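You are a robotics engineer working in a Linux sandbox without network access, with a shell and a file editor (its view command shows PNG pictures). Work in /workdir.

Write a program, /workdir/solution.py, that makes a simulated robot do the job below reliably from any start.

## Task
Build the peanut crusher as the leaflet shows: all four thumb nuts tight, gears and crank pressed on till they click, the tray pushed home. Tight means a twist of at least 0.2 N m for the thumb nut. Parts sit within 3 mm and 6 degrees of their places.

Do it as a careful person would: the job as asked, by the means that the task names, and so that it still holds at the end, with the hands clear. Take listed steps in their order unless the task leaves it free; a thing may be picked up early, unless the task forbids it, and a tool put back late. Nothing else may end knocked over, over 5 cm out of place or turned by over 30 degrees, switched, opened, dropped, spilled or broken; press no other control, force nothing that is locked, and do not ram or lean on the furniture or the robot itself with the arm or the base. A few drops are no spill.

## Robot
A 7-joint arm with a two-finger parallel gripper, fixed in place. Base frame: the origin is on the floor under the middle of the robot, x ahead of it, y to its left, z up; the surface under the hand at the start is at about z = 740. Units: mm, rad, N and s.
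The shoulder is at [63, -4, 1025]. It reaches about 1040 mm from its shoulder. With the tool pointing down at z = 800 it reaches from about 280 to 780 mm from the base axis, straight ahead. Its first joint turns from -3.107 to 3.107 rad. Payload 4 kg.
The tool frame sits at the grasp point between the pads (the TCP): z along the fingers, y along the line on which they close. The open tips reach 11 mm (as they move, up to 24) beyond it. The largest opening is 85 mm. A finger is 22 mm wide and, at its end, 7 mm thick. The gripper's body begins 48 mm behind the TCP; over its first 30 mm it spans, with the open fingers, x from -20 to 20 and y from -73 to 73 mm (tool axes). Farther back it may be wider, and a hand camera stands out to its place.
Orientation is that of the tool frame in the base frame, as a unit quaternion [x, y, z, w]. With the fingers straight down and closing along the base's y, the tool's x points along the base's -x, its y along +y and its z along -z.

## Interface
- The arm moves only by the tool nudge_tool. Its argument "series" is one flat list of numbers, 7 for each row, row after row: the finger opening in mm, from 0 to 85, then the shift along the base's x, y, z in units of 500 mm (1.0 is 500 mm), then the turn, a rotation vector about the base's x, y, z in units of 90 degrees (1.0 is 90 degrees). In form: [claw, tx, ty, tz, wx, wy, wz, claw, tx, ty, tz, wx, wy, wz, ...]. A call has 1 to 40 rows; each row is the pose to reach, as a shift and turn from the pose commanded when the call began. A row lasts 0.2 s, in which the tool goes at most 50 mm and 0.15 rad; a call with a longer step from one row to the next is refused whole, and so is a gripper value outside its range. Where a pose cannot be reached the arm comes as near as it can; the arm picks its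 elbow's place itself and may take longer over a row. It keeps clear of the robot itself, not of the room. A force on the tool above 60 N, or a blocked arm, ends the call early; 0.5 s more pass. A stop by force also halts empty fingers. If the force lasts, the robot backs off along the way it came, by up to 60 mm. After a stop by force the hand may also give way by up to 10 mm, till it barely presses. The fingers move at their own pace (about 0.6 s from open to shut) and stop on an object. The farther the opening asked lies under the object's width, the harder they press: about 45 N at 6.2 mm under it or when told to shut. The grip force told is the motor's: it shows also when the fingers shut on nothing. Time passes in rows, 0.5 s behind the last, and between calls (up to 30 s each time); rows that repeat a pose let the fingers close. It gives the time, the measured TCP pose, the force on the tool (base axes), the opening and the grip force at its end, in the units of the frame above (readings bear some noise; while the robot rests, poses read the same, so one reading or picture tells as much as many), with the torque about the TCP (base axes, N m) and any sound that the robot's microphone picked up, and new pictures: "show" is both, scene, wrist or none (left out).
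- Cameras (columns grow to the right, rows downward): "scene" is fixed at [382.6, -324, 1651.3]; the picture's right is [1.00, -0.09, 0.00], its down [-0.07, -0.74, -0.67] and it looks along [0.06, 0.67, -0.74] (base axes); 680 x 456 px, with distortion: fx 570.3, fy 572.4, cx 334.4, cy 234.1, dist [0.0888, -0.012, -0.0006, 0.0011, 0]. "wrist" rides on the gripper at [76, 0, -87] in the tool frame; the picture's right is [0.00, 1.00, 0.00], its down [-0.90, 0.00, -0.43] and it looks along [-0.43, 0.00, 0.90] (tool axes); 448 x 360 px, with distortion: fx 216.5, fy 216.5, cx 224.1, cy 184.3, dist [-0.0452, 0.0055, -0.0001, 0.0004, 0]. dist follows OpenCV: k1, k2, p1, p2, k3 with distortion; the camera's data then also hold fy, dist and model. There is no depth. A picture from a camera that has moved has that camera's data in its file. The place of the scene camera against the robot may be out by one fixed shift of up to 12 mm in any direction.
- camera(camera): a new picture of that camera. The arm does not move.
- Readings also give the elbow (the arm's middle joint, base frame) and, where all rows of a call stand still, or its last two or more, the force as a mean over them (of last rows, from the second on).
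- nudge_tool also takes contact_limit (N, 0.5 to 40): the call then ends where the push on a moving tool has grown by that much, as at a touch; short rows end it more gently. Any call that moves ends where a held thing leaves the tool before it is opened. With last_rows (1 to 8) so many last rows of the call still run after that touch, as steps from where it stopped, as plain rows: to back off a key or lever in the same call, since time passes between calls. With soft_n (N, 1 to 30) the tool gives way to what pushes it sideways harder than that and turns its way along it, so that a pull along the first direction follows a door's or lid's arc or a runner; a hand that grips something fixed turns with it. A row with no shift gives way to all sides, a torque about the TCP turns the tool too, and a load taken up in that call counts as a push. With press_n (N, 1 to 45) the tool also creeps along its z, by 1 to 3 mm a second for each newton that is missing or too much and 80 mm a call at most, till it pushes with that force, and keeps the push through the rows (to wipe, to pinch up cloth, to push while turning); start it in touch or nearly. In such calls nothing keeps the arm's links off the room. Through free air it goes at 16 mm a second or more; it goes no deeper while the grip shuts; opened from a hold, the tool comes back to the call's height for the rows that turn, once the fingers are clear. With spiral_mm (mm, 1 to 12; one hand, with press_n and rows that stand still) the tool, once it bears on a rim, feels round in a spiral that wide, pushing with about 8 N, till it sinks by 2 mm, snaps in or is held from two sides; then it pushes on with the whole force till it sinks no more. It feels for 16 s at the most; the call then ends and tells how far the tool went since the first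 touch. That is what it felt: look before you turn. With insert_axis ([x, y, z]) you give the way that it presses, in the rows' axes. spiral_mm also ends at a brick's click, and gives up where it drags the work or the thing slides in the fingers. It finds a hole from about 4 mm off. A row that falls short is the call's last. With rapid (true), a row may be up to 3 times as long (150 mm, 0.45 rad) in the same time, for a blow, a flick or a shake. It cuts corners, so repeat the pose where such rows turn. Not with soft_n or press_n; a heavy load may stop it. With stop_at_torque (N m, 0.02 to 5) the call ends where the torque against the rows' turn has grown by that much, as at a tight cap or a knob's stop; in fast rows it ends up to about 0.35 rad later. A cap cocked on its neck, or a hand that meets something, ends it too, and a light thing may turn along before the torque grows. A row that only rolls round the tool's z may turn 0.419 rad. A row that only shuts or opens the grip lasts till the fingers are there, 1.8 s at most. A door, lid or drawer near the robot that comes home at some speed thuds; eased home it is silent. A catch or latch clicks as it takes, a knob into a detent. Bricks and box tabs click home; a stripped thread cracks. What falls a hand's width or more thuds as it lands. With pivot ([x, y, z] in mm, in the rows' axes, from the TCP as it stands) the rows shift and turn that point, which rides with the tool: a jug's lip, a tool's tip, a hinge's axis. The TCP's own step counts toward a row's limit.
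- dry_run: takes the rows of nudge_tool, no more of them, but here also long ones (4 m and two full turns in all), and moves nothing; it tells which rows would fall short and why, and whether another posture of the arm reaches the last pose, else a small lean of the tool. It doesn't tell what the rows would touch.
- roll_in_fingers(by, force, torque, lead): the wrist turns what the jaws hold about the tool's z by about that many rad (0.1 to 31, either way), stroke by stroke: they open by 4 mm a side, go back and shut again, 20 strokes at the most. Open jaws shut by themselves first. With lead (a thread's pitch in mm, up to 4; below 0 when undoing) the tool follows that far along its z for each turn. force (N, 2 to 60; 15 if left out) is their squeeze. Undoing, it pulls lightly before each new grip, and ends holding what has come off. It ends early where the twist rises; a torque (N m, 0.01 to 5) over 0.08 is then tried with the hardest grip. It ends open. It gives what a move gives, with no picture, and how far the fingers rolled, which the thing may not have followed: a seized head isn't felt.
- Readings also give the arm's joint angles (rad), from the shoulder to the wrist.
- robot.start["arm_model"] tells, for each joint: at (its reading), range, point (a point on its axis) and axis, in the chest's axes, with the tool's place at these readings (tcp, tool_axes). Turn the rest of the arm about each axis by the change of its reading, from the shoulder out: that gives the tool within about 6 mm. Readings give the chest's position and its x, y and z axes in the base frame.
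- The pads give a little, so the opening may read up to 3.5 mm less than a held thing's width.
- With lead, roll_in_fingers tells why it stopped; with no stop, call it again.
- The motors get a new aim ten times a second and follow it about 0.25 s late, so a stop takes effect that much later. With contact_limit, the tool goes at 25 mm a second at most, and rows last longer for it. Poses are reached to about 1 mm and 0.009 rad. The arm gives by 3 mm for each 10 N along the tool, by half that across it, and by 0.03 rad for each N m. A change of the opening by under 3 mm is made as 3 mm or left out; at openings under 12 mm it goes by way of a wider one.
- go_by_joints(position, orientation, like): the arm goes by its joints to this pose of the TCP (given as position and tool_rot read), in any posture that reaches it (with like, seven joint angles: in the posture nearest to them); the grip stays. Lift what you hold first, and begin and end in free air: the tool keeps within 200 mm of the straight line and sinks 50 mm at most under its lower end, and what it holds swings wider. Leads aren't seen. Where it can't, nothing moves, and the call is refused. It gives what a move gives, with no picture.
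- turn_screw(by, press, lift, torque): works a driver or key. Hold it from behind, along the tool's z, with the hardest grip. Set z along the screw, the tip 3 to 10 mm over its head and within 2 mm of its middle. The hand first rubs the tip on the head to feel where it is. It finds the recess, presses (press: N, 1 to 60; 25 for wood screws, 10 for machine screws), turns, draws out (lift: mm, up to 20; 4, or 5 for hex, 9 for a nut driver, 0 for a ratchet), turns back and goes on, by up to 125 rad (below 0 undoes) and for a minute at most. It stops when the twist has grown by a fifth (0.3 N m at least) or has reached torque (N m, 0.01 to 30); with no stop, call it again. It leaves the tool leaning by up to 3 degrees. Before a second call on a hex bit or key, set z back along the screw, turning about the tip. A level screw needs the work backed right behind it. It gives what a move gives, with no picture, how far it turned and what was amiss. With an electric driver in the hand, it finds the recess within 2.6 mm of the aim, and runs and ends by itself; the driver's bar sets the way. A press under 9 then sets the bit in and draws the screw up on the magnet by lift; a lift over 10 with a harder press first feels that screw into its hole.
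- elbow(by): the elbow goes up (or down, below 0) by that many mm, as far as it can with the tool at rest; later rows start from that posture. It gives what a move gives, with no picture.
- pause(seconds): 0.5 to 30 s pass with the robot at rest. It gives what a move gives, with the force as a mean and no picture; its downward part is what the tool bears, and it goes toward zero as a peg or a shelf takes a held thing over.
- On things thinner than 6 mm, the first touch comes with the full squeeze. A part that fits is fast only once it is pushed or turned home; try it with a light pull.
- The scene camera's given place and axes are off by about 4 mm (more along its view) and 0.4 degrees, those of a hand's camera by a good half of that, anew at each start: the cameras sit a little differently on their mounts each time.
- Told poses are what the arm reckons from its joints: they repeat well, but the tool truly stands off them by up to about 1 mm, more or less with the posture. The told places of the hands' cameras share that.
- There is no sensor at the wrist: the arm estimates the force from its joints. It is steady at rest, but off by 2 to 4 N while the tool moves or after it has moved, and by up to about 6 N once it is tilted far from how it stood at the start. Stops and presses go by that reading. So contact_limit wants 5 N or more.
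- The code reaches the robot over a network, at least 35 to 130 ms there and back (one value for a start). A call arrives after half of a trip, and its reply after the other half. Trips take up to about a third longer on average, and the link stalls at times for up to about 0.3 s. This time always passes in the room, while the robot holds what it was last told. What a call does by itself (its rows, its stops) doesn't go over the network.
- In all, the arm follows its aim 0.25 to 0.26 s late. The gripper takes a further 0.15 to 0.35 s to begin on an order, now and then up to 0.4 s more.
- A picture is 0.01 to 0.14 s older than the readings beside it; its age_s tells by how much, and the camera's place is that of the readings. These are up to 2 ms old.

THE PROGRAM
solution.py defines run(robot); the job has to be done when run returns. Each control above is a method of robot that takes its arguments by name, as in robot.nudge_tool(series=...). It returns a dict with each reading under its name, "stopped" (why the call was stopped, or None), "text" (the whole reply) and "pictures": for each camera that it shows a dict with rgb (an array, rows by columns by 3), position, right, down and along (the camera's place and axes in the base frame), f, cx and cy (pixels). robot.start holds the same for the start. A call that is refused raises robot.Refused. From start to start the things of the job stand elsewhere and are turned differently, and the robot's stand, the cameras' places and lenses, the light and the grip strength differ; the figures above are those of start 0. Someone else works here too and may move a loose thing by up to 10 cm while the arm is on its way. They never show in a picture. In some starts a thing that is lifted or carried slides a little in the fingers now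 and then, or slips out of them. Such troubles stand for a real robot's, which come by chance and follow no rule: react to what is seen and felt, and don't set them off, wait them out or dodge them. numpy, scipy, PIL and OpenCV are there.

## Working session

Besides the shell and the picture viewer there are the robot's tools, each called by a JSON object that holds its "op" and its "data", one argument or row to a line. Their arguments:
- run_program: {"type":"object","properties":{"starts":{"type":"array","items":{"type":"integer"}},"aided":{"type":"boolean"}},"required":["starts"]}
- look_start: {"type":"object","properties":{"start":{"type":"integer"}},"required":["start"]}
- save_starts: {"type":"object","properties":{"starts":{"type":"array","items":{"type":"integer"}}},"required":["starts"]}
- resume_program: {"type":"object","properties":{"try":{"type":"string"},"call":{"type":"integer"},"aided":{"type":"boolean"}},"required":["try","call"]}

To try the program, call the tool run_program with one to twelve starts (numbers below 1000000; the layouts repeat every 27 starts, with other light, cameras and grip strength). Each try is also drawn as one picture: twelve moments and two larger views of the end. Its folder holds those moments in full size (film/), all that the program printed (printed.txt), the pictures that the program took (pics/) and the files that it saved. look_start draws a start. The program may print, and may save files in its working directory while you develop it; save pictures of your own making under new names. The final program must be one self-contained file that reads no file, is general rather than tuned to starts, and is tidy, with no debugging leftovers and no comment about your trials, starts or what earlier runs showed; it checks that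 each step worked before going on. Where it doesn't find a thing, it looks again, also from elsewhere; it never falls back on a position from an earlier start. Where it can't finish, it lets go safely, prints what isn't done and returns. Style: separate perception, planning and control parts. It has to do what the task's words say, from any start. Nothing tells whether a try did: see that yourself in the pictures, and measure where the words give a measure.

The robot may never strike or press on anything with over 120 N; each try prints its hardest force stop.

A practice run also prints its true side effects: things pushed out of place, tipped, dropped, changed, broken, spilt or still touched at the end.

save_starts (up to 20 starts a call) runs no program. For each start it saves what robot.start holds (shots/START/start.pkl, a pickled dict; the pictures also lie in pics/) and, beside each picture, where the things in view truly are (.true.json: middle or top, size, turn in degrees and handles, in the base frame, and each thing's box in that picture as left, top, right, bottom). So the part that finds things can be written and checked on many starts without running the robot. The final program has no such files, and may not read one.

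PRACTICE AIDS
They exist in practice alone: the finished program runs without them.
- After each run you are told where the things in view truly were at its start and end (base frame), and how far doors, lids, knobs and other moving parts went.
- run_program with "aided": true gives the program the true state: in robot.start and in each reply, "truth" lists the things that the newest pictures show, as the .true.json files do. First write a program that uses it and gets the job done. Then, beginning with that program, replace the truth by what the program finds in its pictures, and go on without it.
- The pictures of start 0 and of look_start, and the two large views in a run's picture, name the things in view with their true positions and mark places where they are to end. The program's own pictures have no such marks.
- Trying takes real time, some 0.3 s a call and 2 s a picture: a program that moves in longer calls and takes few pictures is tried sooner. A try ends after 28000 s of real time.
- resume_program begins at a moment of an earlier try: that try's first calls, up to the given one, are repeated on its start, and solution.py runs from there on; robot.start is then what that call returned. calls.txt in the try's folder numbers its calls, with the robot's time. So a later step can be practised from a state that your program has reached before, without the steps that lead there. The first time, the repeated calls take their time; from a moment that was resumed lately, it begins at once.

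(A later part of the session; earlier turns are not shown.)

```bash
cd /workdir && cat src/c_view.py src/d_find.py
```

```text
# ======================================================================================
# Perception
# ======================================================================================

LIKELY, SURE = 0.3, 0.42    # qualities of a match
BLUR = 1.0                  # the size of a pixel from which a gear's teeth blur
EDGE_BINS = 12
STILL = np.zeros((1, 3))
FLAT = (30, 30, 0.3, 0.002, 0.002, 1)    # how freely a thing on the table shifts and turns
LOOSE = (30, 30, 30, 1, 1, 1)
WIDE_REACHES = (6, 5, 4, 3, 3, 2, 2, 1.5, 1.5)    # how many pixels away a fit seeks edges, step by step
HUES = {'red': (1, 10, 0.35), 'orange': (17, 10, 0.5), 'wood': (22, 10, 0.25), 'brass': (41, 13, 0.25),
        'yellow': (46, 14, 0.4), 'green': (140, 25, 0.25), 'blue': (222, 20, 0.25)}    # hue, leeway, saturation


def camera_pose(picture):
    axes = np.column_stack([picture[name] for name in ('right', 'down', 'along')])
    return rigid(Rotation.from_matrix(axes).as_matrix(), picture['position'])


class Lens:
    """What is learnt of the wrist camera: the error of its told place, and how it sees grey."""
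    mount, grey = SAME, np.ones(3, np.float32)


class View:
    """A picture of the wrist camera, with the hand that shows in it."""

    def __init__(self, picture, tool, opening, lens):
        self.rgb = np.asarray(picture['rgb'], np.float32)[..., :3]
        self.told, self.lens = camera_pose(picture), lens
        self.hand = Thing(hand_shape(round(opening)), tool)
        self.focus = np.array([picture['f'], picture.get('fy', picture['f'])], float)
        self.middle = np.array([picture['cx'], picture['cy']], float)
        self.bend = np.array(picture.get('dist', np.zeros(5)), float)
        self.size = np.array(self.rgb.shape[1::-1])

    @property
    def pose(self):
        return self.told @ self.lens.mount

    @property
    def eye(self):
        return self.pose[:3, 3]

    def project(self, points):
        """Pixels of points; those behind the camera or far aside fall outside the picture."""
        pose = self.pose
        local = (points - pose[:3, 3]) @ pose[:3, :3]
        depth = np.maximum(local[..., 2], 1e-3)
        x, y = np.clip(local[..., 0] / depth, -1.7, 1.7), np.clip(local[..., 1] / depth, -1.7, 1.7)
        k1, k2, p1, p2, k3 = self.bend
        r = x * x + y * y
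        scale = 1 + r * (k1 + r * (k2 + r * k3))
        bent = (x * scale + 2 * p1 * x * y + p2 * (r + 2 * x * x),
                y * scale + 2 * p2 * x * y + p1 * (r + 2 * y * y))
        return np.stack(bent, axis=-1) * self.focus + self.middle

    def project_shifted(self, points, offsets):
        """Pixels of the points for each of many small shifts."""
        pixels = self.project(points)
        return pixels + np.tensordot(offsets, [self.project(points + axis) - pixels for axis in (X, Y, Z)], 1)

    def inside(self, pixels, border=3):
        return ((pixels > border) & (pixels < self.size - 1 - border)).all(axis=-1)

    def shows(self, points, screens=()):
        """Which points are in the picture and not behind the hand or one of the screens."""
        shown = self.inside(self.project(points))
        for thing in [*screens, self.hand]:
            local = inv(thing.pose)
            shown[shown] = ~thing.shape.hides(apply(local, points[shown]), apply(local, self.eye))
        return shown

    def scale(self, point):
        """The size of a pixel at a point."""
        return norm(point - self.eye) / self.focus[0]

    def cells(self, pixels):
        """The rows and columns of pixels."""
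        cells = np.clip(np.round(pixels).astype(int), 0, self.size - 1)
        return cells[..., 1], cells[..., 0]

    @cached_property
    def colours(self):
        """For each colour's name, how well each pixel has it (0 to 1)."""
        def above(value, low, high):
            return np.clip((value - low) / (high - low), 0, 1)

        balanced = (cv2.GaussianBlur(self.rgb, (0, 0), 0.6) + 4) / self.lens.grey
        hue, saturation, value = cv2.split(cv2.cvtColor(balanced, cv2.COLOR_RGB2HSV))
        masks = {name: above(-abs((hue - middle + 180) % 360 - 180), -leeway - 2, -leeway + 2)
                 * above(saturation, least - 0.07, least + 0.07) for name, (middle, leeway, least) in HUES.items()}
        shrink = np.clip((self.eye[2] - TABLE) / self.focus[0] / 5, 0.12, 1)
        small = cv2.resize(np.clip(value * 0.7, 0, 255).astype(np.uint8), None, fx=shrink, fy=shrink,
                           interpolation=cv2.INTER_AREA)
        shade = value * 0.7 / np.maximum(cv2.resize(cv2.medianBlur(small, 21), tuple(self.size)), 1)
        plain = above(-saturation, -0.4, -0.25)
        return dict(masks, black=plain * above(-shade, -0.92, -0.75), white=plain * above(shade, 1.15, 1.4))

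    @cached_property
    def slopes(self):
        """The gradient of the colour channel that changes most at each pixel."""
        smooth = cv2.GaussianBlur(self.rgb, (0, 0), 0.7)
        dx, dy = (cv2.Sobel(smooth, cv2.CV_32F, *order) / 8 for order in ((1, 0), (0, 1)))
        best = (dx ** 2 + dy ** 2).argmax(axis=2)[..., None]
        return tuple(np.take_along_axis(d, best, axis=2)[..., 0] for d in (dx, dy))

    @cached_property
    def grain(self):
        return max(float(np.percentile(np.hypot(*self.slopes), 35)), 0.4)

    @cached_property
    def edge_nearness(self):
        """For each direction, how near each pixel is to an edge that runs that way (0 to 1)."""
        dx, dy = self.slopes
        gain = 10 / self.grain
        edges = cv2.Canny((dx * gain).astype(np.int16), (dy * gain).astype(np.int16), 22, 40,
                          L2gradient=True) > 0
        angle, maps = np.arctan2(dy, dx), []
        for k in range(EDGE_BINS):
            fitting = edges & (abs(wrap(2 * (angle - k * np.pi / EDGE_BINS))) < 44 * DEG)
            away = cv2.distanceTransform((~fitting).astype(np.uint8), cv2.DIST_L2, 3)
            maps.append(np.exp(-0.5 * (np.minimum(away, 9) / 1.2) ** 2))
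        return np.array(maps)

    def edges_of(self, shape, pose, screens):
        """The shape's edges that show: points, pixels, normals in the picture, and weights."""
        shape = shape.afar if self.scale(pose[:3, 3]) > BLUR else shape
        points, along = shape.outline(apply(inv(pose), self.eye))
        points, along = apply(pose, points), along @ pose[:3, :3].T
        shown = self.shows(points, screens)
        points, along = points[shown], along[shown]
        pixels = self.project(points)
        run = (self.project(points + along * 0.1) - pixels) * 10 * shape.step
        return points, pixels, unit(run[:, ::-1] * (-1, 1)), np.minimum(norm(run, axis=1), 3)

    def nearness(self, pixels, normals):
        bins = np.round(np.arctan2(normals[:, 1], normals[:, 0]) * EDGE_BINS / np.pi).astype(int)
        return self.edge_nearness[(bins % EDGE_BINS, *self.cells(pixels))]

    def edge_offsets(self, pixels, normals, reach):
        """How far along each normal the most likely edge lies, and how strong it is."""
        steps = np.arange(-reach - 1, reach + 1.01, 0.25)
        line = pixels[:, None] + steps[:, None] * normals[:, None]
        aside = (normals[:, ::-1] * (-1, 1))[:, None]
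        profile = sum(cv2.remap(self.rgb, (line + k * aside).astype(np.float32), None, cv2.INTER_CUBIC)
                      for k in (-1, 0, 1)) / 3
        rise = norm(profile[:, 4:] - profile[:, :-4], axis=2)
        before, here, after, steps = rise[:, :-2], rise[:, 1:-1], rise[:, 2:], steps[3:-3]
        peaks = np.where((here >= before) & (here > after), here, 0)
        best = np.arange(len(pixels)), (peaks * np.exp(-0.5 * (steps / (0.6 * reach)) ** 2)).argmax(axis=1)
        bend = np.minimum(before[best] - 2 * here[best] + after[best], -1e-6)
        return steps[best[1]] + np.clip((before[best] - after[best]) / bend, -2, 2) / 8, peaks[best]

    def pulls(self, shape, pose, screens, reach, axes):
        """Normal equations for the small motion, in the given axes, that lays the shape on its edges."""
        points, pixels, normals, weights = self.edges_of(shape, pose, screens)
        if len(points) < 5:
            return np.zeros((6, 6)), np.zeros(6)
        offsets, strength = self.edge_offsets(pixels, normals, reach)
        weights = weights / max(weights.sum(), 120) * 600
        weights *= np.clip(strength / (5 * self.grain) - 0.6, 0, 1) / (1 + (offsets / (0.3 * reach)) ** 2) ** 2
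        rates = np.column_stack([((self.project(points + 0.1 * axis) - pixels) * normals).sum(axis=1) * 10
                                 for axis in axes[:3, :3].T])
        rows = np.hstack([rates, np.cross(apply(inv(axes), points), rates)])
        return rows.T @ (rows * weights[:, None]), rows.T @ (weights * offsets)


def motion(step):
    return shift(step[:3]) @ turn(step[3:])


def fit(views, shape, pose, screens=(), spread=FLAT, axes=SAME, reaches=(3, 2.5, 2, 1.5, 1.5), pivot=None):
    """The pose near the given one that fits the pictures' edges; spread is how far it may be off."""
    stiffness, total = np.diag(1 / np.square(spread)), np.zeros(6)
    for reach in reaches:
        here = rigid(axes[:3, :3], apply(pose, shape.centre if pivot is None else pivot))
        matrices, vectors = zip(*[view.pulls(shape, pose, screens, reach, here) for view in views])
        step = np.linalg.solve(sum(matrices) + stiffness, sum(vectors) - stiffness @ total)
        pose, total = here @ motion(step) @ inv(here) @ pose, total + step
    return pose


def edge_match(views, shape, pose, screens, offsets=STILL):
    """The share of the shape's outline that lies on edges, for each shift of the pose."""
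    found, length = np.zeros(len(offsets)), 6 + 0.6 * shape.radius
    for view in views:
        points, _, normals, weights = view.edges_of(shape, pose, screens)
        every = 1 + len(points) * len(offsets) // 100000
        pixels = view.project_shifted(points[::every], offsets)
        found += view.nearness(pixels, normals[::every]) @ weights[::every] * every
        length += weights[::every].sum() * every
    return found / length


def colour_match(views, shape, pose, screens, offsets=STILL):
    """The share of the shape's coloured surface that shows in its colour; each colour counts alike."""
    points, colours = shape.skin
    shares = []
    for colour in sorted(set(colours) - {''}):
        patch, found, count = points[colours == colour], np.ones(len(offsets)), 3
        patch = patch[::1 + len(patch) // min(600, 100000 // len(offsets))]
        for view in views:
            front = apply(pose, patch[~shape.hides(patch, apply(inv(pose), view.eye))])
            pixels = view.project_shifted(front[view.shows(front, screens)], offsets)
            found, count = found + view.colours[colour][view.cells(pixels)].sum(axis=1), count + pixels.shape[1]
        shares.append(found / count)
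    return np.mean(shares, axis=0) if shares else np.ones(len(offsets))


def matches(views, shape, pose, screens, offsets):
    """How well the pictures bear out the shape (0 to 1), for each shift of the pose."""
    colour = colour_match(views, shape, pose, screens, offsets)
    return edge_match(views, shape, pose, screens, offsets) * np.minimum(colour / 0.7, 1)


def match(views, shape, pose, screens):
    return matches(views, shape, pose, screens, STILL)[0]


def best_first(found):
    return sorted(found, key=lambda pair: -pair[0])


def best_views(views, point, screens, count):
    """The views that show a place best: unhidden, and from near."""
    around = point + grid(24, 12)
    ranked = best_first((view.shows(around, screens).mean() ** 2 / view.scale(point), view) for view in views)
    return [view for worth, view in ranked[:count] if worth > 0.3 * ranked[0][0] > 0]


def attitudes(shape, up, step):
    """The different ways in which the shape can lie with this direction up."""
    period = next(angle for angle in (step, np.pi, 2 * np.pi)
                  if shape.distance(apply(turn(up * angle, shape.centre), shape.skin[0])).max() < 0.5)
    return [turn(Z * yaw) @ align(up, Z) for yaw in np.arange(0, period - 0.01, step)]


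def likelier(views, shape, pose, rival, screens):
    """Of two poses the better, with its match. Where both match alike, the edges that differ decide."""
    def distinct(pose, rival):
        found, length = 0, 5
        for view in views:
            points, pixels, normals, weights = view.edges_of(shape, pose, screens)
            weights = weights * (abs(shape.distance(apply(inv(rival), points))) > 2)
            found, length = found + view.nearness(pixels, normals) @ weights, length + weights.sum()
        return found / length

    qualities = [match(views, shape, either, screens) for either in (pose, rival)]
    lead = qualities[1] - qualities[0] - 0.02
    if abs(lead) < 0.1 and not near(pose, rival, 4, 0.5):
        lead = distinct(rival, pose) - max(distinct(pose, rival) + 0.02, LIKELY)
    return (qualities[1], rival) if lead > 0 else (qualities[0], pose)


def right_way_round(views, shape, pose, screens):
    """The pose, or the one a half turn from it about the shape's origin or its middle, with its match."""
    for pivot in (np.zeros(3), shape.centre):
        rival = fit(views, shape, turn(Z * np.pi, apply(pose, pivot)) @ pose, screens)
        quality, pose = likelier(views, shape, pose, rival, screens)
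    return quality, pose


def locate(views, shape, spot, leeway, screens, ups=(Z,), floors=(TABLE,), spread=FLAT):
    """How well the shape fits at best, lying within leeway of the spot, and its pose there."""
    spot = np.array([*spot[:2], max(floors) + 10])
    views = best_views(views, spot, screens, 3)
    if not views:
        return 0, SAME
    pixel = views[0].scale(spot)
    offsets = np.vstack([grid(leeway, max(1.5 * pixel, leeway / 22)) + (floor - TABLE) * Z for floor in floors])

    def lying(up):
        guesses = []
        for turned in attitudes(shape, up, np.clip(4 * pixel / shape.radius, 4 * DEG, 15 * DEG)):
            pose = resting(shape, turned, spot)
            scores = matches(views[:2], shape, pose, screens, offsets)
            guesses.append((scores.max(), shift(offsets[scores.argmax()]) @ pose))
        poses = [fit(views, shape, pose, screens, spread) for _, pose in best_first(guesses)[:6]]
        return right_way_round(views, shape, max(poses, key=lambda pose: match(views, shape, pose, screens)), screens)

    def evidence(found):
        return (found[0] - LIKELY) * sum(view.edges_of(shape, found[1], screens)[3].sum() for view in views)

    return max(map(lying, ups), key=lambda found: evidence(found) if found[0] > LIKELY else found[0] - 1)


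def slants(kind):
    """The directions that may point up when a part leans on something."""
    angle, found = np.clip(12 / kind.shape.radius, 12 * DEG, 35 * DEG), []
    for up, spin in product(kind.ups, spins(Z, 8)):
        slant = (align(Z, up) @ spin @ turn(X * angle))[:3, 2]
        if not any(twin[:3, :3] @ slant @ other > np.cos(0.8 * angle) for twin in kind.twins for other in found):
            found.append(slant)
    return found


def locate_fallen(views, bench, kind, spot):
    """Like locate, for a part that may lie any way up, or lean on something near it."""
    found = locate(views, kind.shape, spot, 16, bench.things, kind.ups, bench.floors(spot))
    if found[0] < 0.68 and any(thing.shape.boxes(apply(inv(thing.pose), spot), kind.shape.radius + 10)
                               for thing in bench.things):
        quality, pose = locate(views, kind.shape, spot, 16, bench.things, slants(kind), bench.floors(spot), LOOSE)
        found = best_first([found, (quality - 0.06, pose)])[0]
    return found


class PlanView:
    """Pictures laid out on a level plane, to search the whole table."""
    CELL = 4.0

    def __init__(self, views, centre, half_size, height, screens=()):
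        line = np.arange(-half_size, half_size, self.CELL)
        self.points = np.stack(np.broadcast_arrays(centre[0] + line, centre[1] + line[:, None], height), axis=-1)
        self.sights = []
        for view in views:
            shown = view.shows(self.points.reshape(-1, 3), screens).reshape(len(line), -1)
            self.sights.append((view, shown, view.project(self.points[shown])))

    def mean(self, measure):
        """The mean over the views of measure(view, points, pixels)."""
        total, count = np.zeros((2, *self.points.shape[:2]), np.float32)
        for view, shown, pixels in self.sights:
            total[shown] += measure(view, self.points[shown], pixels)
            count += shown
        return total / (count + 0.3)

    def peaks(self, values, apart, count):
        size = 2 * int(apart / self.CELL) + 1
        tops = np.argwhere((values >= cv2.dilate(values, np.ones((size, size)))) & (values > 0.12 * values.max()))
        return [tuple(top) for top in tops[np.argsort(-values[tuple(tops.T)])[:count]]]

    def mask(self, colour):
        return self.mean(lambda view, _, pixels: view.colours[colour][view.cells(pixels)])

    def patches(self, colour, size, count):
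        """The middles of the patches of a colour that are about this wide."""
        mask = self.mask(colour)
        inner, outer = (cv2.GaussianBlur(mask, (0, 0), share * size / self.CELL) for share in (0.3, 0.7))
        return [self.points[top] for top in self.peaks(inner - outer, size / 2, count)]

    def outlines(self, corners, count, weight=1):
        """The poses at which a level line through these corners lies on edges."""
        def nearness(way):
            def measure(view, points, pixels):
                return view.nearness(pixels, (view.project(points + way) - pixels)[:, ::-1] * (-1, 1))
            return self.mean(measure)

        edges = [weight * nearness(spin[:3, 0]) for spin in spins(Z, 2 * EDGE_BINS)[:EDGE_BINS]]
        radius, turns, sums = int(norm(corners, axis=1).max() / self.CELL) + 2, spins(Z, 144)[:72], []
        for spin in turns:
            ends, total = apply(spin, corners), 0
            for a, b in zip(ends, ends[1:]):
                stroke = np.zeros((2 * radius + 1,) * 2, np.float32)
                cv2.line(stroke, *(np.round(end[:2] / self.CELL + radius).astype(int) for end in (a, b)), 1.0)
                edge = edges[round(heading(b - a) * EDGE_BINS / np.pi) % EDGE_BINS]
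                total = total + cv2.filter2D(edge, -1, stroke / stroke.sum(), borderType=cv2.BORDER_CONSTANT)
            sums.append(total)
        best = np.argmax(sums, axis=0)
        return [shift(self.points[top] * (1, 1, 0)) @ turns[best[top]]
                for top in self.peaks(np.max(sums, axis=0), 12, count)]


def learn_grey(views, centre):
    """Takes the table round the centre as grey."""
    points = centre + grid(300, 10)
    colours = np.vstack([view.rgb[view.cells(view.project(points[view.shows(points)]))] for view in views]) + 4
    views[0].lens.grey = np.median(colours / colours.mean(axis=1, keepdims=True), axis=0).astype(np.float32)


def learn_mount(views, frame):
    """Corrects the camera's place on the hand, and the frame's pose, so that all views agree; tells if they do."""
    lens, total = views[0].lens, np.zeros(12)
    poses = [locate([view], frame.shape, frame.centre, 22, ())[1] for view in views]
    poses = [fit([view], frame.shape, pose, (), (30, 30, 6, 0.01, 0.01, 1)) for view, pose in zip(views, poses)]
    rates = np.vstack([np.hstack([np.eye(3, 2), -view.pose[:3, :3]]) for view in views])
    start = np.linalg.lstsq(rates, np.concatenate([pose[:3, 3] - TABLE * Z for pose in poses]), rcond=None)[0]
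    frame.pose, lens.mount = level(rigid(poses[0][:3, :3], (*start[:2], 0))), lens.mount @ shift(start[2:])
    stiffness = np.diag(1 / np.square((30, 30, 0.5, 0.002, 0.002, 1, 5, 5, 5, 0.01, 0.01, 0.01)))
    for reach in (5, 4, 4, 3, 3, 3, 2, 2, 2, 2, 1.5, 1.5, 1.5, 1.5):
        matrix, vector = stiffness.copy(), -stiffness @ total
        for view in views:
            seen = inv(view.pose) @ frame.pose
            link = np.hstack([np.kron(np.eye(2), seen[:3, :3]), -np.eye(6)])
            link[:3, 3:6] = np.cross(seen[:3, 3], seen[:3, :3].T).T
            a, b = view.pulls(frame.shape, frame.pose, (), reach, view.pose)
            matrix, vector = matrix + link.T @ a @ link, vector + link.T @ b
        step = np.linalg.solve(matrix, vector)
        frame.pose, lens.mount, total = frame.pose @ motion(step[:6]), lens.mount @ motion(step[6:]), total + step
    return min(match([view], frame.shape, frame.pose, ()) for view in views) > SURE


def find_leaflet(views, bench):
    """The leaflet's stand, by its lower edge."""
    plan, found = PlanView(views, bench.centre, 650, TABLE + 2, bench.things), []
    for line in plan.outlines([(-208, 0, 0), (208, 0, 0)], 20, maximum_filter(plan.mask('white'), 7)):
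        pose = max((shift(TABLE * Z) @ line @ spin for spin in HALF_TURNS), key=lambda pose: pose[:3, 1] @ pose[:3, 3])
        slides = np.outer(np.arange(-60, 61, 3), pose[:3, 0])
        pose = shift(slides[edge_match(views, LEAFLET, pose, bench.things, slides).argmax()]) @ pose
        pose = fit(views, LEAFLET, pose, bench.things, reaches=(8, 6, 4, 3, 2))
        found.append((match(views, LEAFLET, pose, bench.things), pose))
    return [Thing(LEAFLET, pose) for quality, pose in best_first(found)[:1] if quality > LIKELY]


def likely_spots(views, bench, kind, plan):
    """Places where the pictures hint at a part of this kind."""
    if kind is HOPPER:
        rim = [(s * 61, t * 47, 0) for s, t in ((1, 1), (1, -1), (-1, -1), (-1, 1), (1, 1))]
        plan = PlanView(views, bench.centre, 650, TABLE + 81, bench.things)
        return [pose[:3, 3] for pose in plan.outlines(rim, 4)]
    if kind is SILVER:
        return [apply(black.pose, (8, side * 71, 0)) for black in bench.of_kind(BLACK) for side in SIDES]
    points, colours = kind.shape.skin
    sizes = np.sort(np.ptp(points[colours == kind.colour], axis=0))
    spots = plan.patches(kind.colour, np.sqrt(sizes[1] * sizes[2]), 5 * len(kind.seats) + 4)
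    alike = [thing for thing in bench.things if thing.shape is ROLLER_REST and kind is CRANK]
    return [spot for spot in spots if not any(thing.shape.boxes(apply(inv(thing.pose), spot), 20) for thing in alike)]


def has_bore(views, part):
    """Whether the white gear, where it lies flat, is dark in its middle, as other bright round things are not."""
    def brightness(view, points):
        return np.median(view.rgb[view.cells(view.project(points))])

    top = part.centre + 6 * Z
    return part.kind is not WHITE or abs(part.pose[2, 2]) < 0.97 or any(
        brightness(view, top + grid(3, 1.5)) < 0.75 * brightness(view, ring(top, Z, 10, 16)[0])
        for view in best_views(views, top, (), 2))


def find_parts(views, bench, kind, count, last_seen=None):
    """Up to count more parts of a kind. One that was last seen somewhere may lie any way up."""
    shape, lost = kind.shape, last_seen is not None
    spots = likely_spots(views, bench, kind, PlanView(views, bench.centre, 650, TABLE + 12, bench.things))
    if lost:
        spots += [] if kind.colour else list(last_seen + grid(140, 70))
        spots = [spot for spot in spots if within(bench.top - (0, 0, 200), spot) and norm(spot[:2]) > 200]
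    found = [locate(views, shape, spot, 8 + 0.5 * shape.radius, bench.things, kind.ups if lost else kind.ups[:1],
                    bench.floors(spot) if lost else [ON_REST if kind in ROLLERS else TABLE]) for spot in spots]
    parts = []
    for quality, pose in best_first(found):
        part = Thing(shape, pose, kind)
        inside = [other.shape.distance(points) < 0 if lost else other.shape.boxes(points, 0)
                  for other in bench.things + parts for points in [apply(inv(other.pose), part.skin)]]
        real = quality > (0.2 if lost else SURE if kind.colour else LIKELY)
        if real and all(mask.mean() < 0.25 for mask in inside) and (lost or has_bore(views, part)):
            parts.append(part)
    return parts[:count]


def take_stock(views, bench):
    """Puts on the bench whatever the views show that it lacks; tells whether nothing is missing then."""
    if not any(thing.shape is LEAFLET for thing in bench.things):
        bench.things += find_leaflet(views, bench)
    for kind in (TRAY, BLACK, SILVER, HOPPER, BAR, BLUE, CRANK, WHITE, BLOCK, NUT):
        missing = len(kind.seats) - len(bench.of_kind(kind))
        found = find_parts(views, bench, kind, missing) if missing else []
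        bench.things += found
        if kind is SILVER and found:
            black = bench.of_kind(BLACK)[0].pose
            bench.things.append(Thing(ROLLER_REST, shift((found[0].pose - black)[:3, 3] / 2 - 25 * Z) @ black))
    return all(len(bench.of_kind(kind)) == len(kind.seats) for kind in STEPS)


def sight(views, thing, screens):
    """The pose of a part that lies near its place, most likely the same way up as before; or None."""
    shape, floors = thing.shape, [thing.skin[:, 2].min()]
    kept = fit(views, shape, thing.pose, screens, reaches=WIDE_REACHES)
    rival = locate(views, shape, thing.centre, 25, screens, [thing.pose[2, :3]], floors)[1]
    quality, pose = likelier(views, shape, right_way_round(views, shape, kept, screens)[1], rival, screens)
    if quality < 0.55:
        tipped = locate(views, shape, thing.centre, 25, screens, thing.kind.ups, floors)
        quality, pose = tipped if tipped[0] > max(quality + 0.12, 0.5) else (quality, pose)
    return pose if quality > LIKELY else None


def track_frame(view, bench, screens):
    """The frame's pose if it stands near where it stood, or None; a view that barely shows it changes nothing."""
    shape, offsets, kept = bench.crusher, grid(24, 2), level(bench.frame.pose)
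    length = view.edges_of(shape, kept, screens)[3].sum()
    if length < 400:
        return bench.frame.pose

    def fitted(pose, doubt=0):
        pose = fit([view], shape, pose, screens, (8, 8, 0.5, 0.002, 0.002, 0.1), reaches=WIDE_REACHES)
        return edge_match([view], shape, pose, screens)[0] - doubt * (not near(pose, kept, 4, 0.04)), pose

    found = [fitted(kept)]
    if found[0][0] < 0.56:
        for pose in (kept @ turn(Z * yaw * DEG) for yaw in range(-12, 13, 2)):
            offset = offsets[edge_match([view], shape, pose, screens, offsets).argmax()]
            found.append(fitted(shift(offset) @ pose, 120 / length))
    quality, pose = best_first(found)[0]
    return pose if quality > SURE - 40 / length else None


def track_grip(view, part):
    """The pose of a held part in the tool's axes, or None; it can only slide and turn between the pads."""
    tool, shape, axle = view.hand.pose, part.shape, part.kind.axle
    grips, spread = [part.pose], np.array([2, 0.3, 1, 0.01, 0.1, 0.005])
    if axle is not None:
        grips = [part.pose @ turn(axle * angle) for angle in np.arange(-12, 13, 3) * DEG]
        spread[3:] += 0.1 * abs(part.pose[:3, :3] @ axle)

    def best(asides, depths, tilts, spread):
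        slides, found = np.array([(x, 0, z) for x in asides for z in depths], float), []
        for grip, tilt in product(grips, tilts):
            pose, offsets = tool @ turn(Y * tilt, 12 * Z) @ grip, slides @ tool[:3, :3].T
            scores = edge_match([view], shape, pose, (), offsets) - 0.008 * norm(slides, axis=1) - 0.3 * abs(tilt)
            found.append((scores.max(), shift(offsets[scores.argmax()]) @ pose))
        poses = [fit([view], shape, pose, (), spread, tool, pivot=None if axle is None else np.zeros(3))
                 for _, pose in best_first(found)[:3]]
        return best_first((edge_match([view], shape, pose, ())[0], pose) for pose in poses)[0]

    if part.kind is CRANK:    # its depth in the fingers hardly shows, so the planned one is trusted more
        kept, doubt = best(range(-9, 10), [0], [0], spread * (1, 1, 0.05, 1, 0.03, 1)), 0.13
    else:
        kept, doubt = best([0], [0], [0], spread), 0.04
    slid = best(range(-9, 10), range(-6, 10), np.arange(-20, 21, 4) * DEG, spread)
    quality, pose = slid if slid[0] > kept[0] + doubt else kept
    return inv(tool) @ pose if quality > LIKELY else None


def nearest_seat(part, frame, seat):
    """The seat, turned as the part is where that is free."""
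    seats = [seat @ roll for roll in part.kind.rolls or [SAME]]
    return min(seats, key=lambda seat: norm(turn_between(frame @ seat, part.pose)))


def seat_in_view(view, part, frame, screens):
    """The part's seat, spun about its axle as the view shows it; None if the part does not show there."""
    seats = [part.seat] if part.kind.axle is None else [part.seat @ spin for spin in spins(part.kind.axle, 90)]
    seat = max(seats, key=lambda seat: edge_match([view], part.shape, frame @ seat, screens)[0])
    pose = fit([view], part.shape, frame @ seat, screens, (1.5, 1.5, 1.5, 0.03, 0.03, 0.03))
    seen = edge_match([view], part.shape, pose, screens)[0] > LIKELY and near(pose, frame @ seat, 5, 0.14)
    return seat if seen else None
```

```bash
cd /workdir && cat src/e_plan.py
```

```text
# ======================================================================================
# Planning
# ======================================================================================

SHOULDER = np.array([60.0, 0.0, 1025.0])
UPPER_ARM, FOREARM, HAND = 421.0, 314.0, 309.5
JOINT_RANGE = np.array([3.05, 2.2, 3.05, 2.53, 3.05, 2.04, 2.85])
SWIVELS = np.arange(-4, 5) * 15 * DEG
HOVER = 70.0     # how far back from its work the tool stops to look
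DOWN = -30 * Z   # the last stretch when something is set down
SHUT = 2.0       # the opening of fingers that push


def hinge(axis, angles):
    return Rotation.from_rotvec(np.multiply.outer(angles, axis)).as_matrix()


def tool_pose(joints):
    upper = hinge(Z, joints[0]) @ hinge(Y, joints[1])
    fore = upper @ hinge(Z, -joints[2]) @ hinge(Y, joints[3])
    tool = fore @ hinge(Z, -joints[4]) @ hinge(Y, joints[5]) @ hinge(Z, np.pi - joints[6])
    return rigid(tool, SHOULDER + UPPER_ARM * upper[:, 2] + FOREARM * fore[:, 2] + HAND * tool[:, 2])


def wrist_reach(tool):
    return tool[:3, 3] - HAND * tool[:3, 2] - SHOULDER


def postures(tool):
    """Joint angles that give the pose, for each swivel of the elbow and both ways of the wrist."""
    reach = wrist_reach(tool)
    length, ahead = norm(reach), unit(reach)
    along = (UPPER_ARM ** 2 - FOREARM ** 2 + length ** 2) / (2 * length)
    up = unit(Z - ahead * ahead[2])
    elbows = along * ahead + np.sqrt(max(UPPER_ARM ** 2 - along ** 2, 0)) * (
        np.outer(np.cos(SWIVELS), up) + np.outer(np.sin(SWIVELS), np.cross(ahead, up)))
    forward = np.sign(elbows[:, :2] @ reach[:2])
    q1, q2 = heading((elbows * forward[:, None]).T), forward * np.arccos(np.clip(elbows[:, 2] / UPPER_ARM, -1, 1))
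    upper = hinge(Z, q1) @ hinge(Y, q2)
    fore = np.einsum('nji,nj->in', upper, unit(reach - elbows))
    q3, q4 = -heading(fore), np.arccos(np.clip(fore[2], -1, 1))
    wrist = (upper @ hinge(Z, -q3) @ hinge(Y, q4)).transpose(0, 2, 1) @ tool[:3, :3] * (-1, -1, 1)
    q5, q6, q7 = -heading(wrist[:, :, 2].T), np.arccos(np.clip(wrist[:, 2, 2], -1, 1)), heading(wrist[:, 2].T) + np.pi
    joints = np.column_stack([q1, q2, q3, q4, q5, q6, q7])
    return wrap(np.vstack([joints, joints * (1, 1, 1, 1, 1, -1, 1) + (0, 0, 0, 0, np.pi, 0, np.pi)]))


def nearest_posture(tool, like):
    joints = postures(tool)
    beyond = np.maximum(abs(joints) - JOINT_RANGE - (0, 0, 0, 0, 0, 0, 0.2), 0).sum(axis=1)
    return joints[(norm(joints - like, axis=1) + 30 * beyond).argmin()]


def easiest_posture(tools, like, slack):
    """The postures, all of one sort, in which the arm best reaches these poses, and their cost."""
    reaches = [norm(wrist_reach(tool)) for tool in tools]
    if min(reaches) < 290 or max(reaches) > 735 - 60 * slack:
        return None, np.inf
    joints = np.array([postures(tool) for tool in tools])
    room = (JOINT_RANGE - abs(joints)).min(axis=(0, 2))
    cost = np.tile(SWIVELS, 2) ** 2 + 2 * np.maximum(0.5 - room, 0) + 0.1 * norm(joints[0] - like, axis=1)
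    cost += 0.5 * (joints[0, :, 5] < 0) + max(max(reaches) - 700, 0) / 100
    cost[(room < slack) | (np.ptp(joints, axis=0).max(axis=1) > 1.2)] = np.inf
    return joints[:, cost.argmin()], cost.min()


def within_reach(tool):
    reach = wrist_reach(tool)
    return shift(unit(reach) * min(730 - norm(reach), 0)) @ tool


def above_table(tool, opening):
    hand, wrist = apply(tool, hand_shape(round(opening)).corners), apply(tool, WRIST.corners)
    return hand[:, 2].min() > TABLE + 1 and wrist[:, 2].min() > TABLE + 12


def touched(tool, opening, things, margin):
    """The things that the hand, or the wrist behind it, would come too near to."""
    hits, local = set(), inv(tool)
    for shape, extra in ((hand_shape(round(opening)), 0), (WRIST, 5)):
        middle = apply(tool, shape.centre)
        for thing in things:
            room = margin + extra * (3 if thing.shape is LEAFLET else 1)
            if norm(thing.centre - middle) < shape.radius + thing.shape.radius + room:
                points = apply(local @ thing.pose, thing.shape.skin[0])
                points = points[shape.boxes(points, room)]
                if len(points) and shape.distance(points).min() < room:
                    hits.add(thing)
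    return hits


@dataclass
class Stance:
    """A pose of the tool at its work. It comes or goes with a load from start, and empty from hover."""
    tool: np.ndarray
    hold: Hold
    start: np.ndarray
    hover: np.ndarray
    start_joints: np.ndarray
    hover_joints: np.ndarray
    cost: float
    opening: float = 0
    blockers: set = None


@dataclass
class Move:
    thing: Thing
    pick: Stance
    place: Stance

    @property
    def blockers(self):
        return self.pick.blockers | self.place.blockers

    @property
    def cost(self):
        return self.pick.cost + self.place.cost


class Planner:
    """Finds poses for the hand among the things on the bench."""

    def __init__(self, things, fence, joints, slack=0.08):
        self.things, self.fence, self.joints, self.slack = things, fence, joints, slack

    def stance(self, options, way_in, shape=None, margin=2.5):
        """The best of the options (a part's pose, a hold, a cost); it may have loose things in its way."""
        stances = []
        for pose, hold, cost in options:
            tool = pose @ hold.tool
            start, hover = shift(-way_in) @ tool, tool @ shift(-HOVER * Z)
            if tool[2, 2] < 0.1 and self.in_room(tool, hold.width) and self.in_room(hover, hold.width):
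                joints, effort = easiest_posture([tool, start, hover], self.joints, self.slack)
                if effort < np.inf:
                    stances.append(Stance(tool, hold, start, hover, joints[1], joints[2], cost + effort))
        best = None
        for stance in sorted(stances, key=lambda stance: stance.cost):
            if best and best.cost <= stance.cost:
                break
            if self.clears(stance, shape, margin) and not (best and best.cost <= stance.cost):
                best = stance
        return best

    def in_room(self, tool, opening):
        corners = apply(tool, np.vstack([hand_shape(round(opening)).corners, WRIST.corners]))
        return above_table(tool, opening) and (self.fence is None or within(self.fence, corners).all())

    def clears(self, stance, shape, margin):
        """Chooses the stance's opening and notes its blockers; false if something fixed is in the way."""
        width = stance.hold.width
        part = [Thing(shape, stance.tool @ inv(stance.hold.tool))] if shape else []
        shut = set().union(*(touched(blend(stance.tool, stance.start, share), width, self.things, margin)
                             for share in (0, 0.5, 1)))
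        choices = []
        for extra in (18, 12, 7) if shape else (0,):
            hits = set(shut)
            for back in (0, 15, 40, HOVER):
                if all(thing.loose for thing in hits):
                    tool = stance.tool @ shift(-back * Z)
                    hits |= touched(tool, width + extra, self.things, margin) | touched(tool, width + extra, part, 0.3)
            if all(thing.loose for thing in hits):
                choices.append((-10 * len(hits) - 0.3 * len(choices) - 0.03 * (18 - extra), (width + extra, hits)))
            if not hits:
                break
        if choices:
            worth, (stance.opening, stance.blockers) = best_first(choices)[0]
            stance.cost -= worth
        return bool(choices)

    def without(self, thing):
        return Planner([other for other in self.things if other is not thing], self.fence, self.joints, self.slack)

    def pick(self, thing, holds, twins):
        options = [(thing.pose @ twin, hold, 0) for twin, hold in product(twins, holds)]
        return self.without(thing).stance(steep_first(options), DOWN, thing.shape)

    def place(self, kind, frame, seat, holds):
        options = [(frame @ seat @ roll @ twin, hold, 0)
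                   for roll, twin, hold in product(kind.rolls or [SAME], kind.twins, holds)]
        return self.stance(steep_first(options), frame[:3, :3] @ kind.way_in, kind.shape, 0.7)

    def fitting(self, thing, frame, seat):
        """The best move that takes a part from where it lies to its seat, if there is one."""
        moves = []
        for rank, hold in enumerate(thing.kind.holds):
            pick = self.pick(thing, [hold], thing.kind.twins)
            place = pick and self.without(thing).place(thing.kind, frame, seat, [hold])
            if place:
                moves.append((-pick.cost - place.cost - 0.2 * (rank // 2), Move(thing, pick, place)))
        return best_first(moves)[0][1] if moves else None

    def push(self, thing, frame):
        """The stance in which the fingertips, on both sides of the shaft, touch a part's outer face."""
        gap = 9 if thing.kind is CRANK else 15
        face = (thing.seat[0, 3] + (16 if thing.kind is CRANK else 6), *thing.seat[1:3, 3])
        hold = Hold(facing(-X, Y, (tip_reach(gap) + 3) * X), gap)
        return self.stance([(frame @ shift(face) @ spin, hold, 0) for spin in spins(X, 24)],
                           -14 * frame[:3, 0], margin=0.7)

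    def viewpoint(self, point, distance, mount, side):
        """A stance in which the camera looks at the point, as nearly as it can from the given heading."""
        outward = unit((point - SHOULDER) * (1, 1, 0))
        hold = Hold(inv(mount @ shift(distance * Z)), 85)
        options = []
        for lean, spin in product((0, 15, 30, 45), spins(Z, 12)):
            camera = turn(np.cross(outward, Z) * lean * DEG) @ spin @ turn(X * np.pi) @ rigid(mount[:3, :3])
            options.append((shift(point) @ camera, hold, lean / 20 + 2 * abs(wrap(heading(spin[:, 0]) - side))))
        return self.stance(options, DOWN, margin=20)


def steep_first(options):
    """Adds a cost for the tool's lean."""
    return [(pose, hold, cost + 2 * np.arccos(np.clip(-(pose @ hold.tool)[2, 2], -1, 1))) for pose, hold, cost in options]


class Ground:
    """The heights of things over a grid of cells."""
    CELL = 5.0

    def __init__(self, centre, points):
        self.corner, self.heights = centre[:2] - 900, np.full((360, 360), TABLE)
        np.maximum.at(self.heights, self.cells(points), points[:, 2])

    def cells(self, points):
        cells = np.clip(((points[..., :2] - self.corner) / self.CELL).astype(int), 0, 359)
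        return cells[..., 0], cells[..., 1]


def route(bench, start, joints, goal, goal_joints, opening, load, margin, floor):
    """Poses and postures from start to goal, raised just enough to clear the floor and all things by the margin."""
    first = nearest_posture(start, joints)
    steps = np.linspace(first, goal_joints, int(abs(goal_joints - first).max() / 0.025) + 2)
    poses = [start] + [tool_pose(step) for step in steps[1:-1]] + [goal]
    ground = Ground(bench.centre, np.vstack([bench.centre] + [thing.skin for thing in bench.things]))
    heights = maximum_filter(np.maximum(ground.heights, floor), 2 * int(np.ceil(min(margin, 25) / ground.CELL)) + 1)
    body = np.vstack([hand_shape(round(opening)).skin[0], WRIST.skin[0]] + [thing.skin for thing in load])
    needs = []
    for pose in poses:
        points = apply(pose, body)
        needs.append(max((heights[ground.cells(points)] - points[:, 2]).max() + margin, 0))
    apart = abs(np.subtract.outer(range(len(poses)), range(len(poses))))
    needs = (np.array(needs) - 14 * np.maximum(apart - 1, 0)).max(axis=1)
    lifts = np.minimum(np.maximum.accumulate(needs), np.maximum.accumulate(needs[::-1])[::-1])
    return [within_reach(shift(lift * Z) @ pose) for lift, pose in zip(lifts, poses)], steps, lifts


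def is_gentle(joints, goal_joints):
    """Whether the arm gets from one posture to about the other by just leading the tool."""
    bends = joints[5], goal_joints[5]
    return abs(goal_joints - joints)[[2, 4]].max() < 1.0 and min(bends) > 0.3


def hops(steps, lifts):
    """The few stops of a route between which the joints can turn evenly."""
    stops = [0]
    while stops[-1] < len(steps) - 1:
        at = stops[-1]
        stops.append(max(to for to in range(at + 1, len(steps))
                         if (np.linspace(lifts[at], lifts[to], to - at + 1) > lifts[at:to + 1] - 8).all()
                         and abs(steps[to] - steps[at])[:6].max() < 1.1))
    return stops


def ways_up(thing):
    """Where a part's ups point as it lies, and the number of the one that points most nearly up."""
    kind = thing.kind
    ups = np.array([[(thing.pose @ twin)[:3, :3] @ up for twin in kind.twins] for up in kind.ups])
    return ups, ups[..., 2].max(axis=1).argmax()


def levelled(thing):
    """The turn of a part when it lies at rest, most nearly as it lies now."""
    ups, rank = ways_up(thing)
    return align(ups[rank, ups[rank, :, 2].argmax()], Z) @ rigid(thing.pose[:3, :3])


def tippings(thing):
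    """The turns that would lay a part a better way up; there are none if it can be fitted as it lies."""
    ups, rank = ways_up(thing)
    better = np.unique(ups[:rank * (rank >= thing.kind.good_ups)].reshape(-1, 3).round(4), axis=0)
    return [align(up, Z) @ rigid(thing.pose[:3, :3]) for up in better if up[2] > -0.1]


def loose_picks(thing, turned):
    """Options for lifting a part so that it can be set down turned so; a hand that leans reaches farther."""
    downs = -np.array([thing.pose[2, :3], turned[2, :3]])
    lowest, tips = (thing.shape.corners @ downs.T).max(axis=0), downs[0] @ downs[1] < 0.8
    options, unfinished = [], bool(tippings(Thing(thing.shape, turned, thing.kind)))
    for pinch in thing.kind.pinches:
        slant = abs(downs @ pinch.axis).max()
        if slant < (0.15 if tips else 0.35):
            off_centre = abs((pinch.centre - thing.shape.centre) @ np.cross(pinch.axis, downs[0]))
            cost = off_centre / 40 + 4 * slant + (10 - pinch.depth) / 4 + 3 * unfinished
            depths = np.minimum(pinch.depth, lowest - downs @ pinch.centre - 2)
            options += [(thing.pose, hold, cost + 2 * np.arccos(np.clip(downs @ hold.tool[:3, 2], -1, 1)).max())
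                        for hold in pinch.holds(downs, depths, range(-50, 51, 5 if tips else 10))
                        if above_table(resting(thing.shape, turned, (0, 0)) @ hold.tool, hold.width)]
    return options


def free_places(bench, thing, turned, keep_out):
    """Poses in which the thing, turned so and about z, lies clear of all others, the best first."""
    taken = np.vstack([other.skin for other in bench.others(thing)] + [keep_out])
    ground = Ground(bench.centre, taken + 5 * Z)
    room = distance_transform_edt(ground.heights == TABLE) * ground.CELL
    spots = bench.centre + grid(600, 20)
    radii = norm((spots - SHOULDER)[:, :2], axis=1)
    spots, places = spots[(radii > 340) & (radii < 640)], []
    for spin in spins(Z, 12):
        pose = resting(thing.shape, spin @ turned, (0, 0))
        skin = apply(pose, thing.shape.skin[0])
        feet = spots[:, None] + skin[::1 + len(skin) // 80] * (1, 1, 0)
        gaps = np.where(within(bench.top, feet).all(axis=1), room[ground.cells(feet)].min(axis=1), 0)
        costs = norm((spots - thing.centre)[:, :2], axis=1) / 150 + np.maximum(45 - gaps, 0) / 12
        costs += norm(turn_between(turned, pose)) / 3
        places += [(-costs[k], shift(spots[k] * (1, 1, 0)) @ pose) for k in np.flatnonzero(gaps > 14)]
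    return best_first(places)


def plan_shift(bench, planner, thing, keep_out):
    """A move to a free place from which the part can be taken on; one that lies the wrong way up is tipped."""
    kind, planner = thing.kind, planner.without(thing)
    seat = min(kind.seats, key=lambda seat: bench.at_seat(kind, seat) is not None)
    holds = [hold for hold in kind.holds if planner.place(kind, level(bench.frame.pose), seat, [hold])] or kind.holds

    def goes_on(part):
        options = [option for turned in tippings(part) for option in loose_picks(part, turned)]
        pick = planner.stance(options, DOWN, kind.shape) if options else planner.pick(part, holds, kind.twins)
        return pick and not pick.blockers

    def good_place(hold, turned):
        places = free_places(bench, thing, turned, keep_out)
        for chosen in (places[:30], places[30:2000:40]):
            options = [(pose, hold, -worth) for worth, pose in chosen]
            while (place := planner.stance(options, DOWN, kind.shape)) and not place.blockers:
                pose = place.tool @ inv(hold.tool)
                if goes_on(Thing(kind.shape, pose, kind)):
                    return place
                options = [option for option in options if not near(option[0], pose, 30, 0.6)]
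        return None

    for turns in (tippings(thing), [levelled(thing)]):
        options = {option[1]: (option, turned) for turned in turns for option in loose_picks(thing, turned)}
        for _ in range(12):
            pick = planner.stance([option for option, _ in options.values()], DOWN, kind.shape)
            if not pick:
                break
            if place := good_place(pick.hold, options.pop(pick.hold)[1]):
                return Move(thing, pick, place)
    return None


def plan_nudge(bench, planner, thing):
    """A stance of the shut fingers behind a part; on the way to its start they push it toward open ground."""
    planner, own = planner.without(thing), thing.skin - thing.centre
    low, high = own[:, 2].min(), own[:, 2].max()
    points = np.vstack([other.skin for other in planner.things]) - thing.centre
    loose = np.concatenate([np.full(len(other.skin), other.loose) for other in planner.things])
    raised = (points[:, 2] > low + 3) & (points[:, 2] < low + 130)
    strokes = []
    for spin, length in product(spins(Z, 24), (25, 50, 90, 140)):
        (ahead, aside, up), size = (points[raised] @ spin[:3, :3]).T, abs(own @ spin[:3, :3]).max(axis=0)
        in_way = (ahead > 0) & (ahead < length + size[0]) & (abs(aside) < size[1] - 3) & (up < high)
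        gap = np.hypot(ahead - length, aside).min() - thing.shape.radius
        outside = not within(bench.top, thing.centre + length * spin[:3, 0])
        if loose[raised][in_way].all():
            strokes.append((-length / 100 - max(35 - gap, 0) / 8 - 4 * in_way.any() - 6 * outside, (spin, length)))
    outward, stances = unit((thing.centre - SHOULDER) * (1, 1, 0)), []
    for worth, (spin, length) in best_first(strokes)[:40]:
        options = []
        for lean, roll in product((0, 30 * DEG), spins(Z, 4)):
            tool = turn(np.cross(outward, Z) * lean) @ spin @ roll @ turn(X * np.pi) @ shift(-tip_reach(SHUT) * Z)
            height = low + np.clip(0.3 * (high - low), 3.5, 8) + 11 * np.sin(lean)
            tools = (shift(thing.centre + height * Z - back * spin[:3, 0]) @ tool for back in range(10, 130, 3))
            tool = next((tool for tool in tools if not any(
                touched(tool @ shift(-back * Z), SHUT, [thing], 2) for back in (0, 20))), None)
            options += [] if tool is None else [(SAME, Hold(tool, SHUT), 3 * lean + abs(roll[1, 1]) / -2 - worth)]
        stances.append(planner.stance(options, -(length + 3) * spin[:3, 0], margin=1.5))
    return min(filter(None, stances), key=lambda stance: stance.cost, default=None)


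def workable(planner, frame):
    """Whether every step can be done with the frame in this pose."""
    crusher = [Thing(FRAME.shape, frame, FRAME)] + [Thing(kind.shape, frame @ seat, kind, seat)
                                                   for kind in STEPS for seat in kind.seats]
    for kind in (BLUE, WHITE, SILVER, TRAY, CRANK, NUT, HOPPER, BLOCK, BLACK, BAR):
        for k, thing in enumerate(crusher):
            if thing.kind is kind:
                before = Planner(planner.things + crusher[:k], planner.fence, planner.joints, planner.slack)
                if not before.place(kind, frame, thing.seat, kind.holds):
                    return False
                if kind in PRESSED and not before.push(thing, frame):
                    return False
    return True


def workable_around(planner, frame, leeway):
    """Whether every step can be done even if the frame stands somewhat off this pose."""
    return all(workable(planner, shift(leeway * way) @ frame) for way in (0 * X, X, -X, Y, -Y))


def frame_path(start, goal):
    return [blend(start, goal, share) for share in np.linspace(0, 1, 9)]


def patch(x, y):
    return np.array([(a, b, 0) for a in np.arange(*x, 8.0) for b in np.arange(*y, 8.0)])


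def swept(start, goal):
    """Points on the ground that the frame covers on its way."""
    return np.vstack([apply(pose, patch((-88, 89), (-80, 81))) for pose in frame_path(start, goal)])


def lanes(frame):
    """Points on the ground that the hand passes low over, on its way to the gears."""
    return apply(frame, patch((85, 460), (-72, 73)))


def round_about(thing):
    """Points on the ground that the hand needs to take a thing."""
    return thing.centre + grid(thing.shape.radius + 30, 8)


def first_of(things):
    """The thing nearest to the robot."""
    return min(things, key=lambda thing: norm(thing.centre - SHOULDER))


def plan_arrangement(bench, joints, slack):
    """The drag that brings the frame to where all steps can be done; its place is None if it stands so."""
    frame, others = bench.frame, bench.others(bench.frame)
    fixed = [thing for thing in others if not thing.loose]
    if workable_around(Planner(fixed, bench.fence, joints, slack), level(frame.pose), 4):
        return Move(frame, None, None)
    planner = Planner(fixed, bench.fence, joints, slack=0.16)
    feet = [thing.skin[::1 + len(thing.skin) // 250] for thing in others]
    feet = [points[points[:, 2] < TABLE + 135] for points in feet]
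    firsts, feet = np.cumsum([0] + [len(points) for points in feet[:-1]]), np.vstack(feet)

    def gaps(pose):
        local = abs(apply(inv(pose), feet)[:, :2]) - (85, 75)
        return np.minimum.reduceat(local.max(axis=1), firsts)

    @lru_cache(None)
    def reachable(radius, yaw):
        return workable(Planner([], None, joints, planner.slack),
                        shift((SHOULDER[0] + radius, 0, TABLE)) @ turn(Z * yaw * DEG))

    stays = np.array([not thing.loose or thing.kind in ROLLERS for thing in others])
    needed = np.minimum(gaps(frame.pose) - 1, 9)
    options = []
    for radius, swing, yaw in product(range(380, 661, 20), range(-30, 31, 3), range(0, 360, 10)):
        about = turn(Z * (heading(frame.centre - SHOULDER) + swing * DEG), SHOULDER)
        pose = about @ shift((SHOULDER[0] + radius, 0, TABLE)) @ turn(Z * yaw * DEG)
        way, angle = norm(pose[:3, 3] - frame.pose[:3, 3]), np.arccos(np.clip(pose[:3, 0] @ frame.pose[:3, 0], -1, 1))
        if way < 240 and within(bench.top, apply(pose, 0.85 * FRAME.shape.corners[:4])).all():
            hit = np.min([gaps(step) for step in frame_path(frame.pose, pose)[1:]], axis=0) < needed
            if not (hit & stays).any():
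                cramped = np.maximum(30 - gaps(pose), 0)[~hit].sum()
                options.append((-way - 100 * angle - 200 * hit.sum() - 3 * cramped, (radius, yaw, pose, hit)))
    grips = [hold for pinch in FRAME.pinches for hold in pinch.holds(-Z, 22)]
    for _, (radius, yaw, pose, hit) in best_first(options):
        if reachable(radius, yaw) and workable_around(planner, pose, 13):
            drags, twist = [], turn_between(frame.pose, pose)[2]
            for hold in grips:
                pick, place = (planner.stance([(end, hold, 0)], DOWN, frame.shape) for end in (frame.pose, pose))
                if pick and place and abs(place.hover_joints[6] - pick.hover_joints[6] - twist) < 1.5:
                    pick.blockers = {thing for thing, is_hit in zip(others, hit) if is_hit}
                    drags.append((-pick.cost - place.cost, Move(frame, pick, place)))
            if drags:
                return best_first(drags)[0][1]
    return None


def survey_pose(azimuth, reach, mount):
    """The tool's pose in which the camera overlooks the table in one direction from the robot."""
    camera = facing((0.21, 0, -1), -Y, (reach, 0, 1150))
    return shift(SHOULDER * (1, 1, 0)) @ turn(Z * azimuth) @ camera @ inv(mount)
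```

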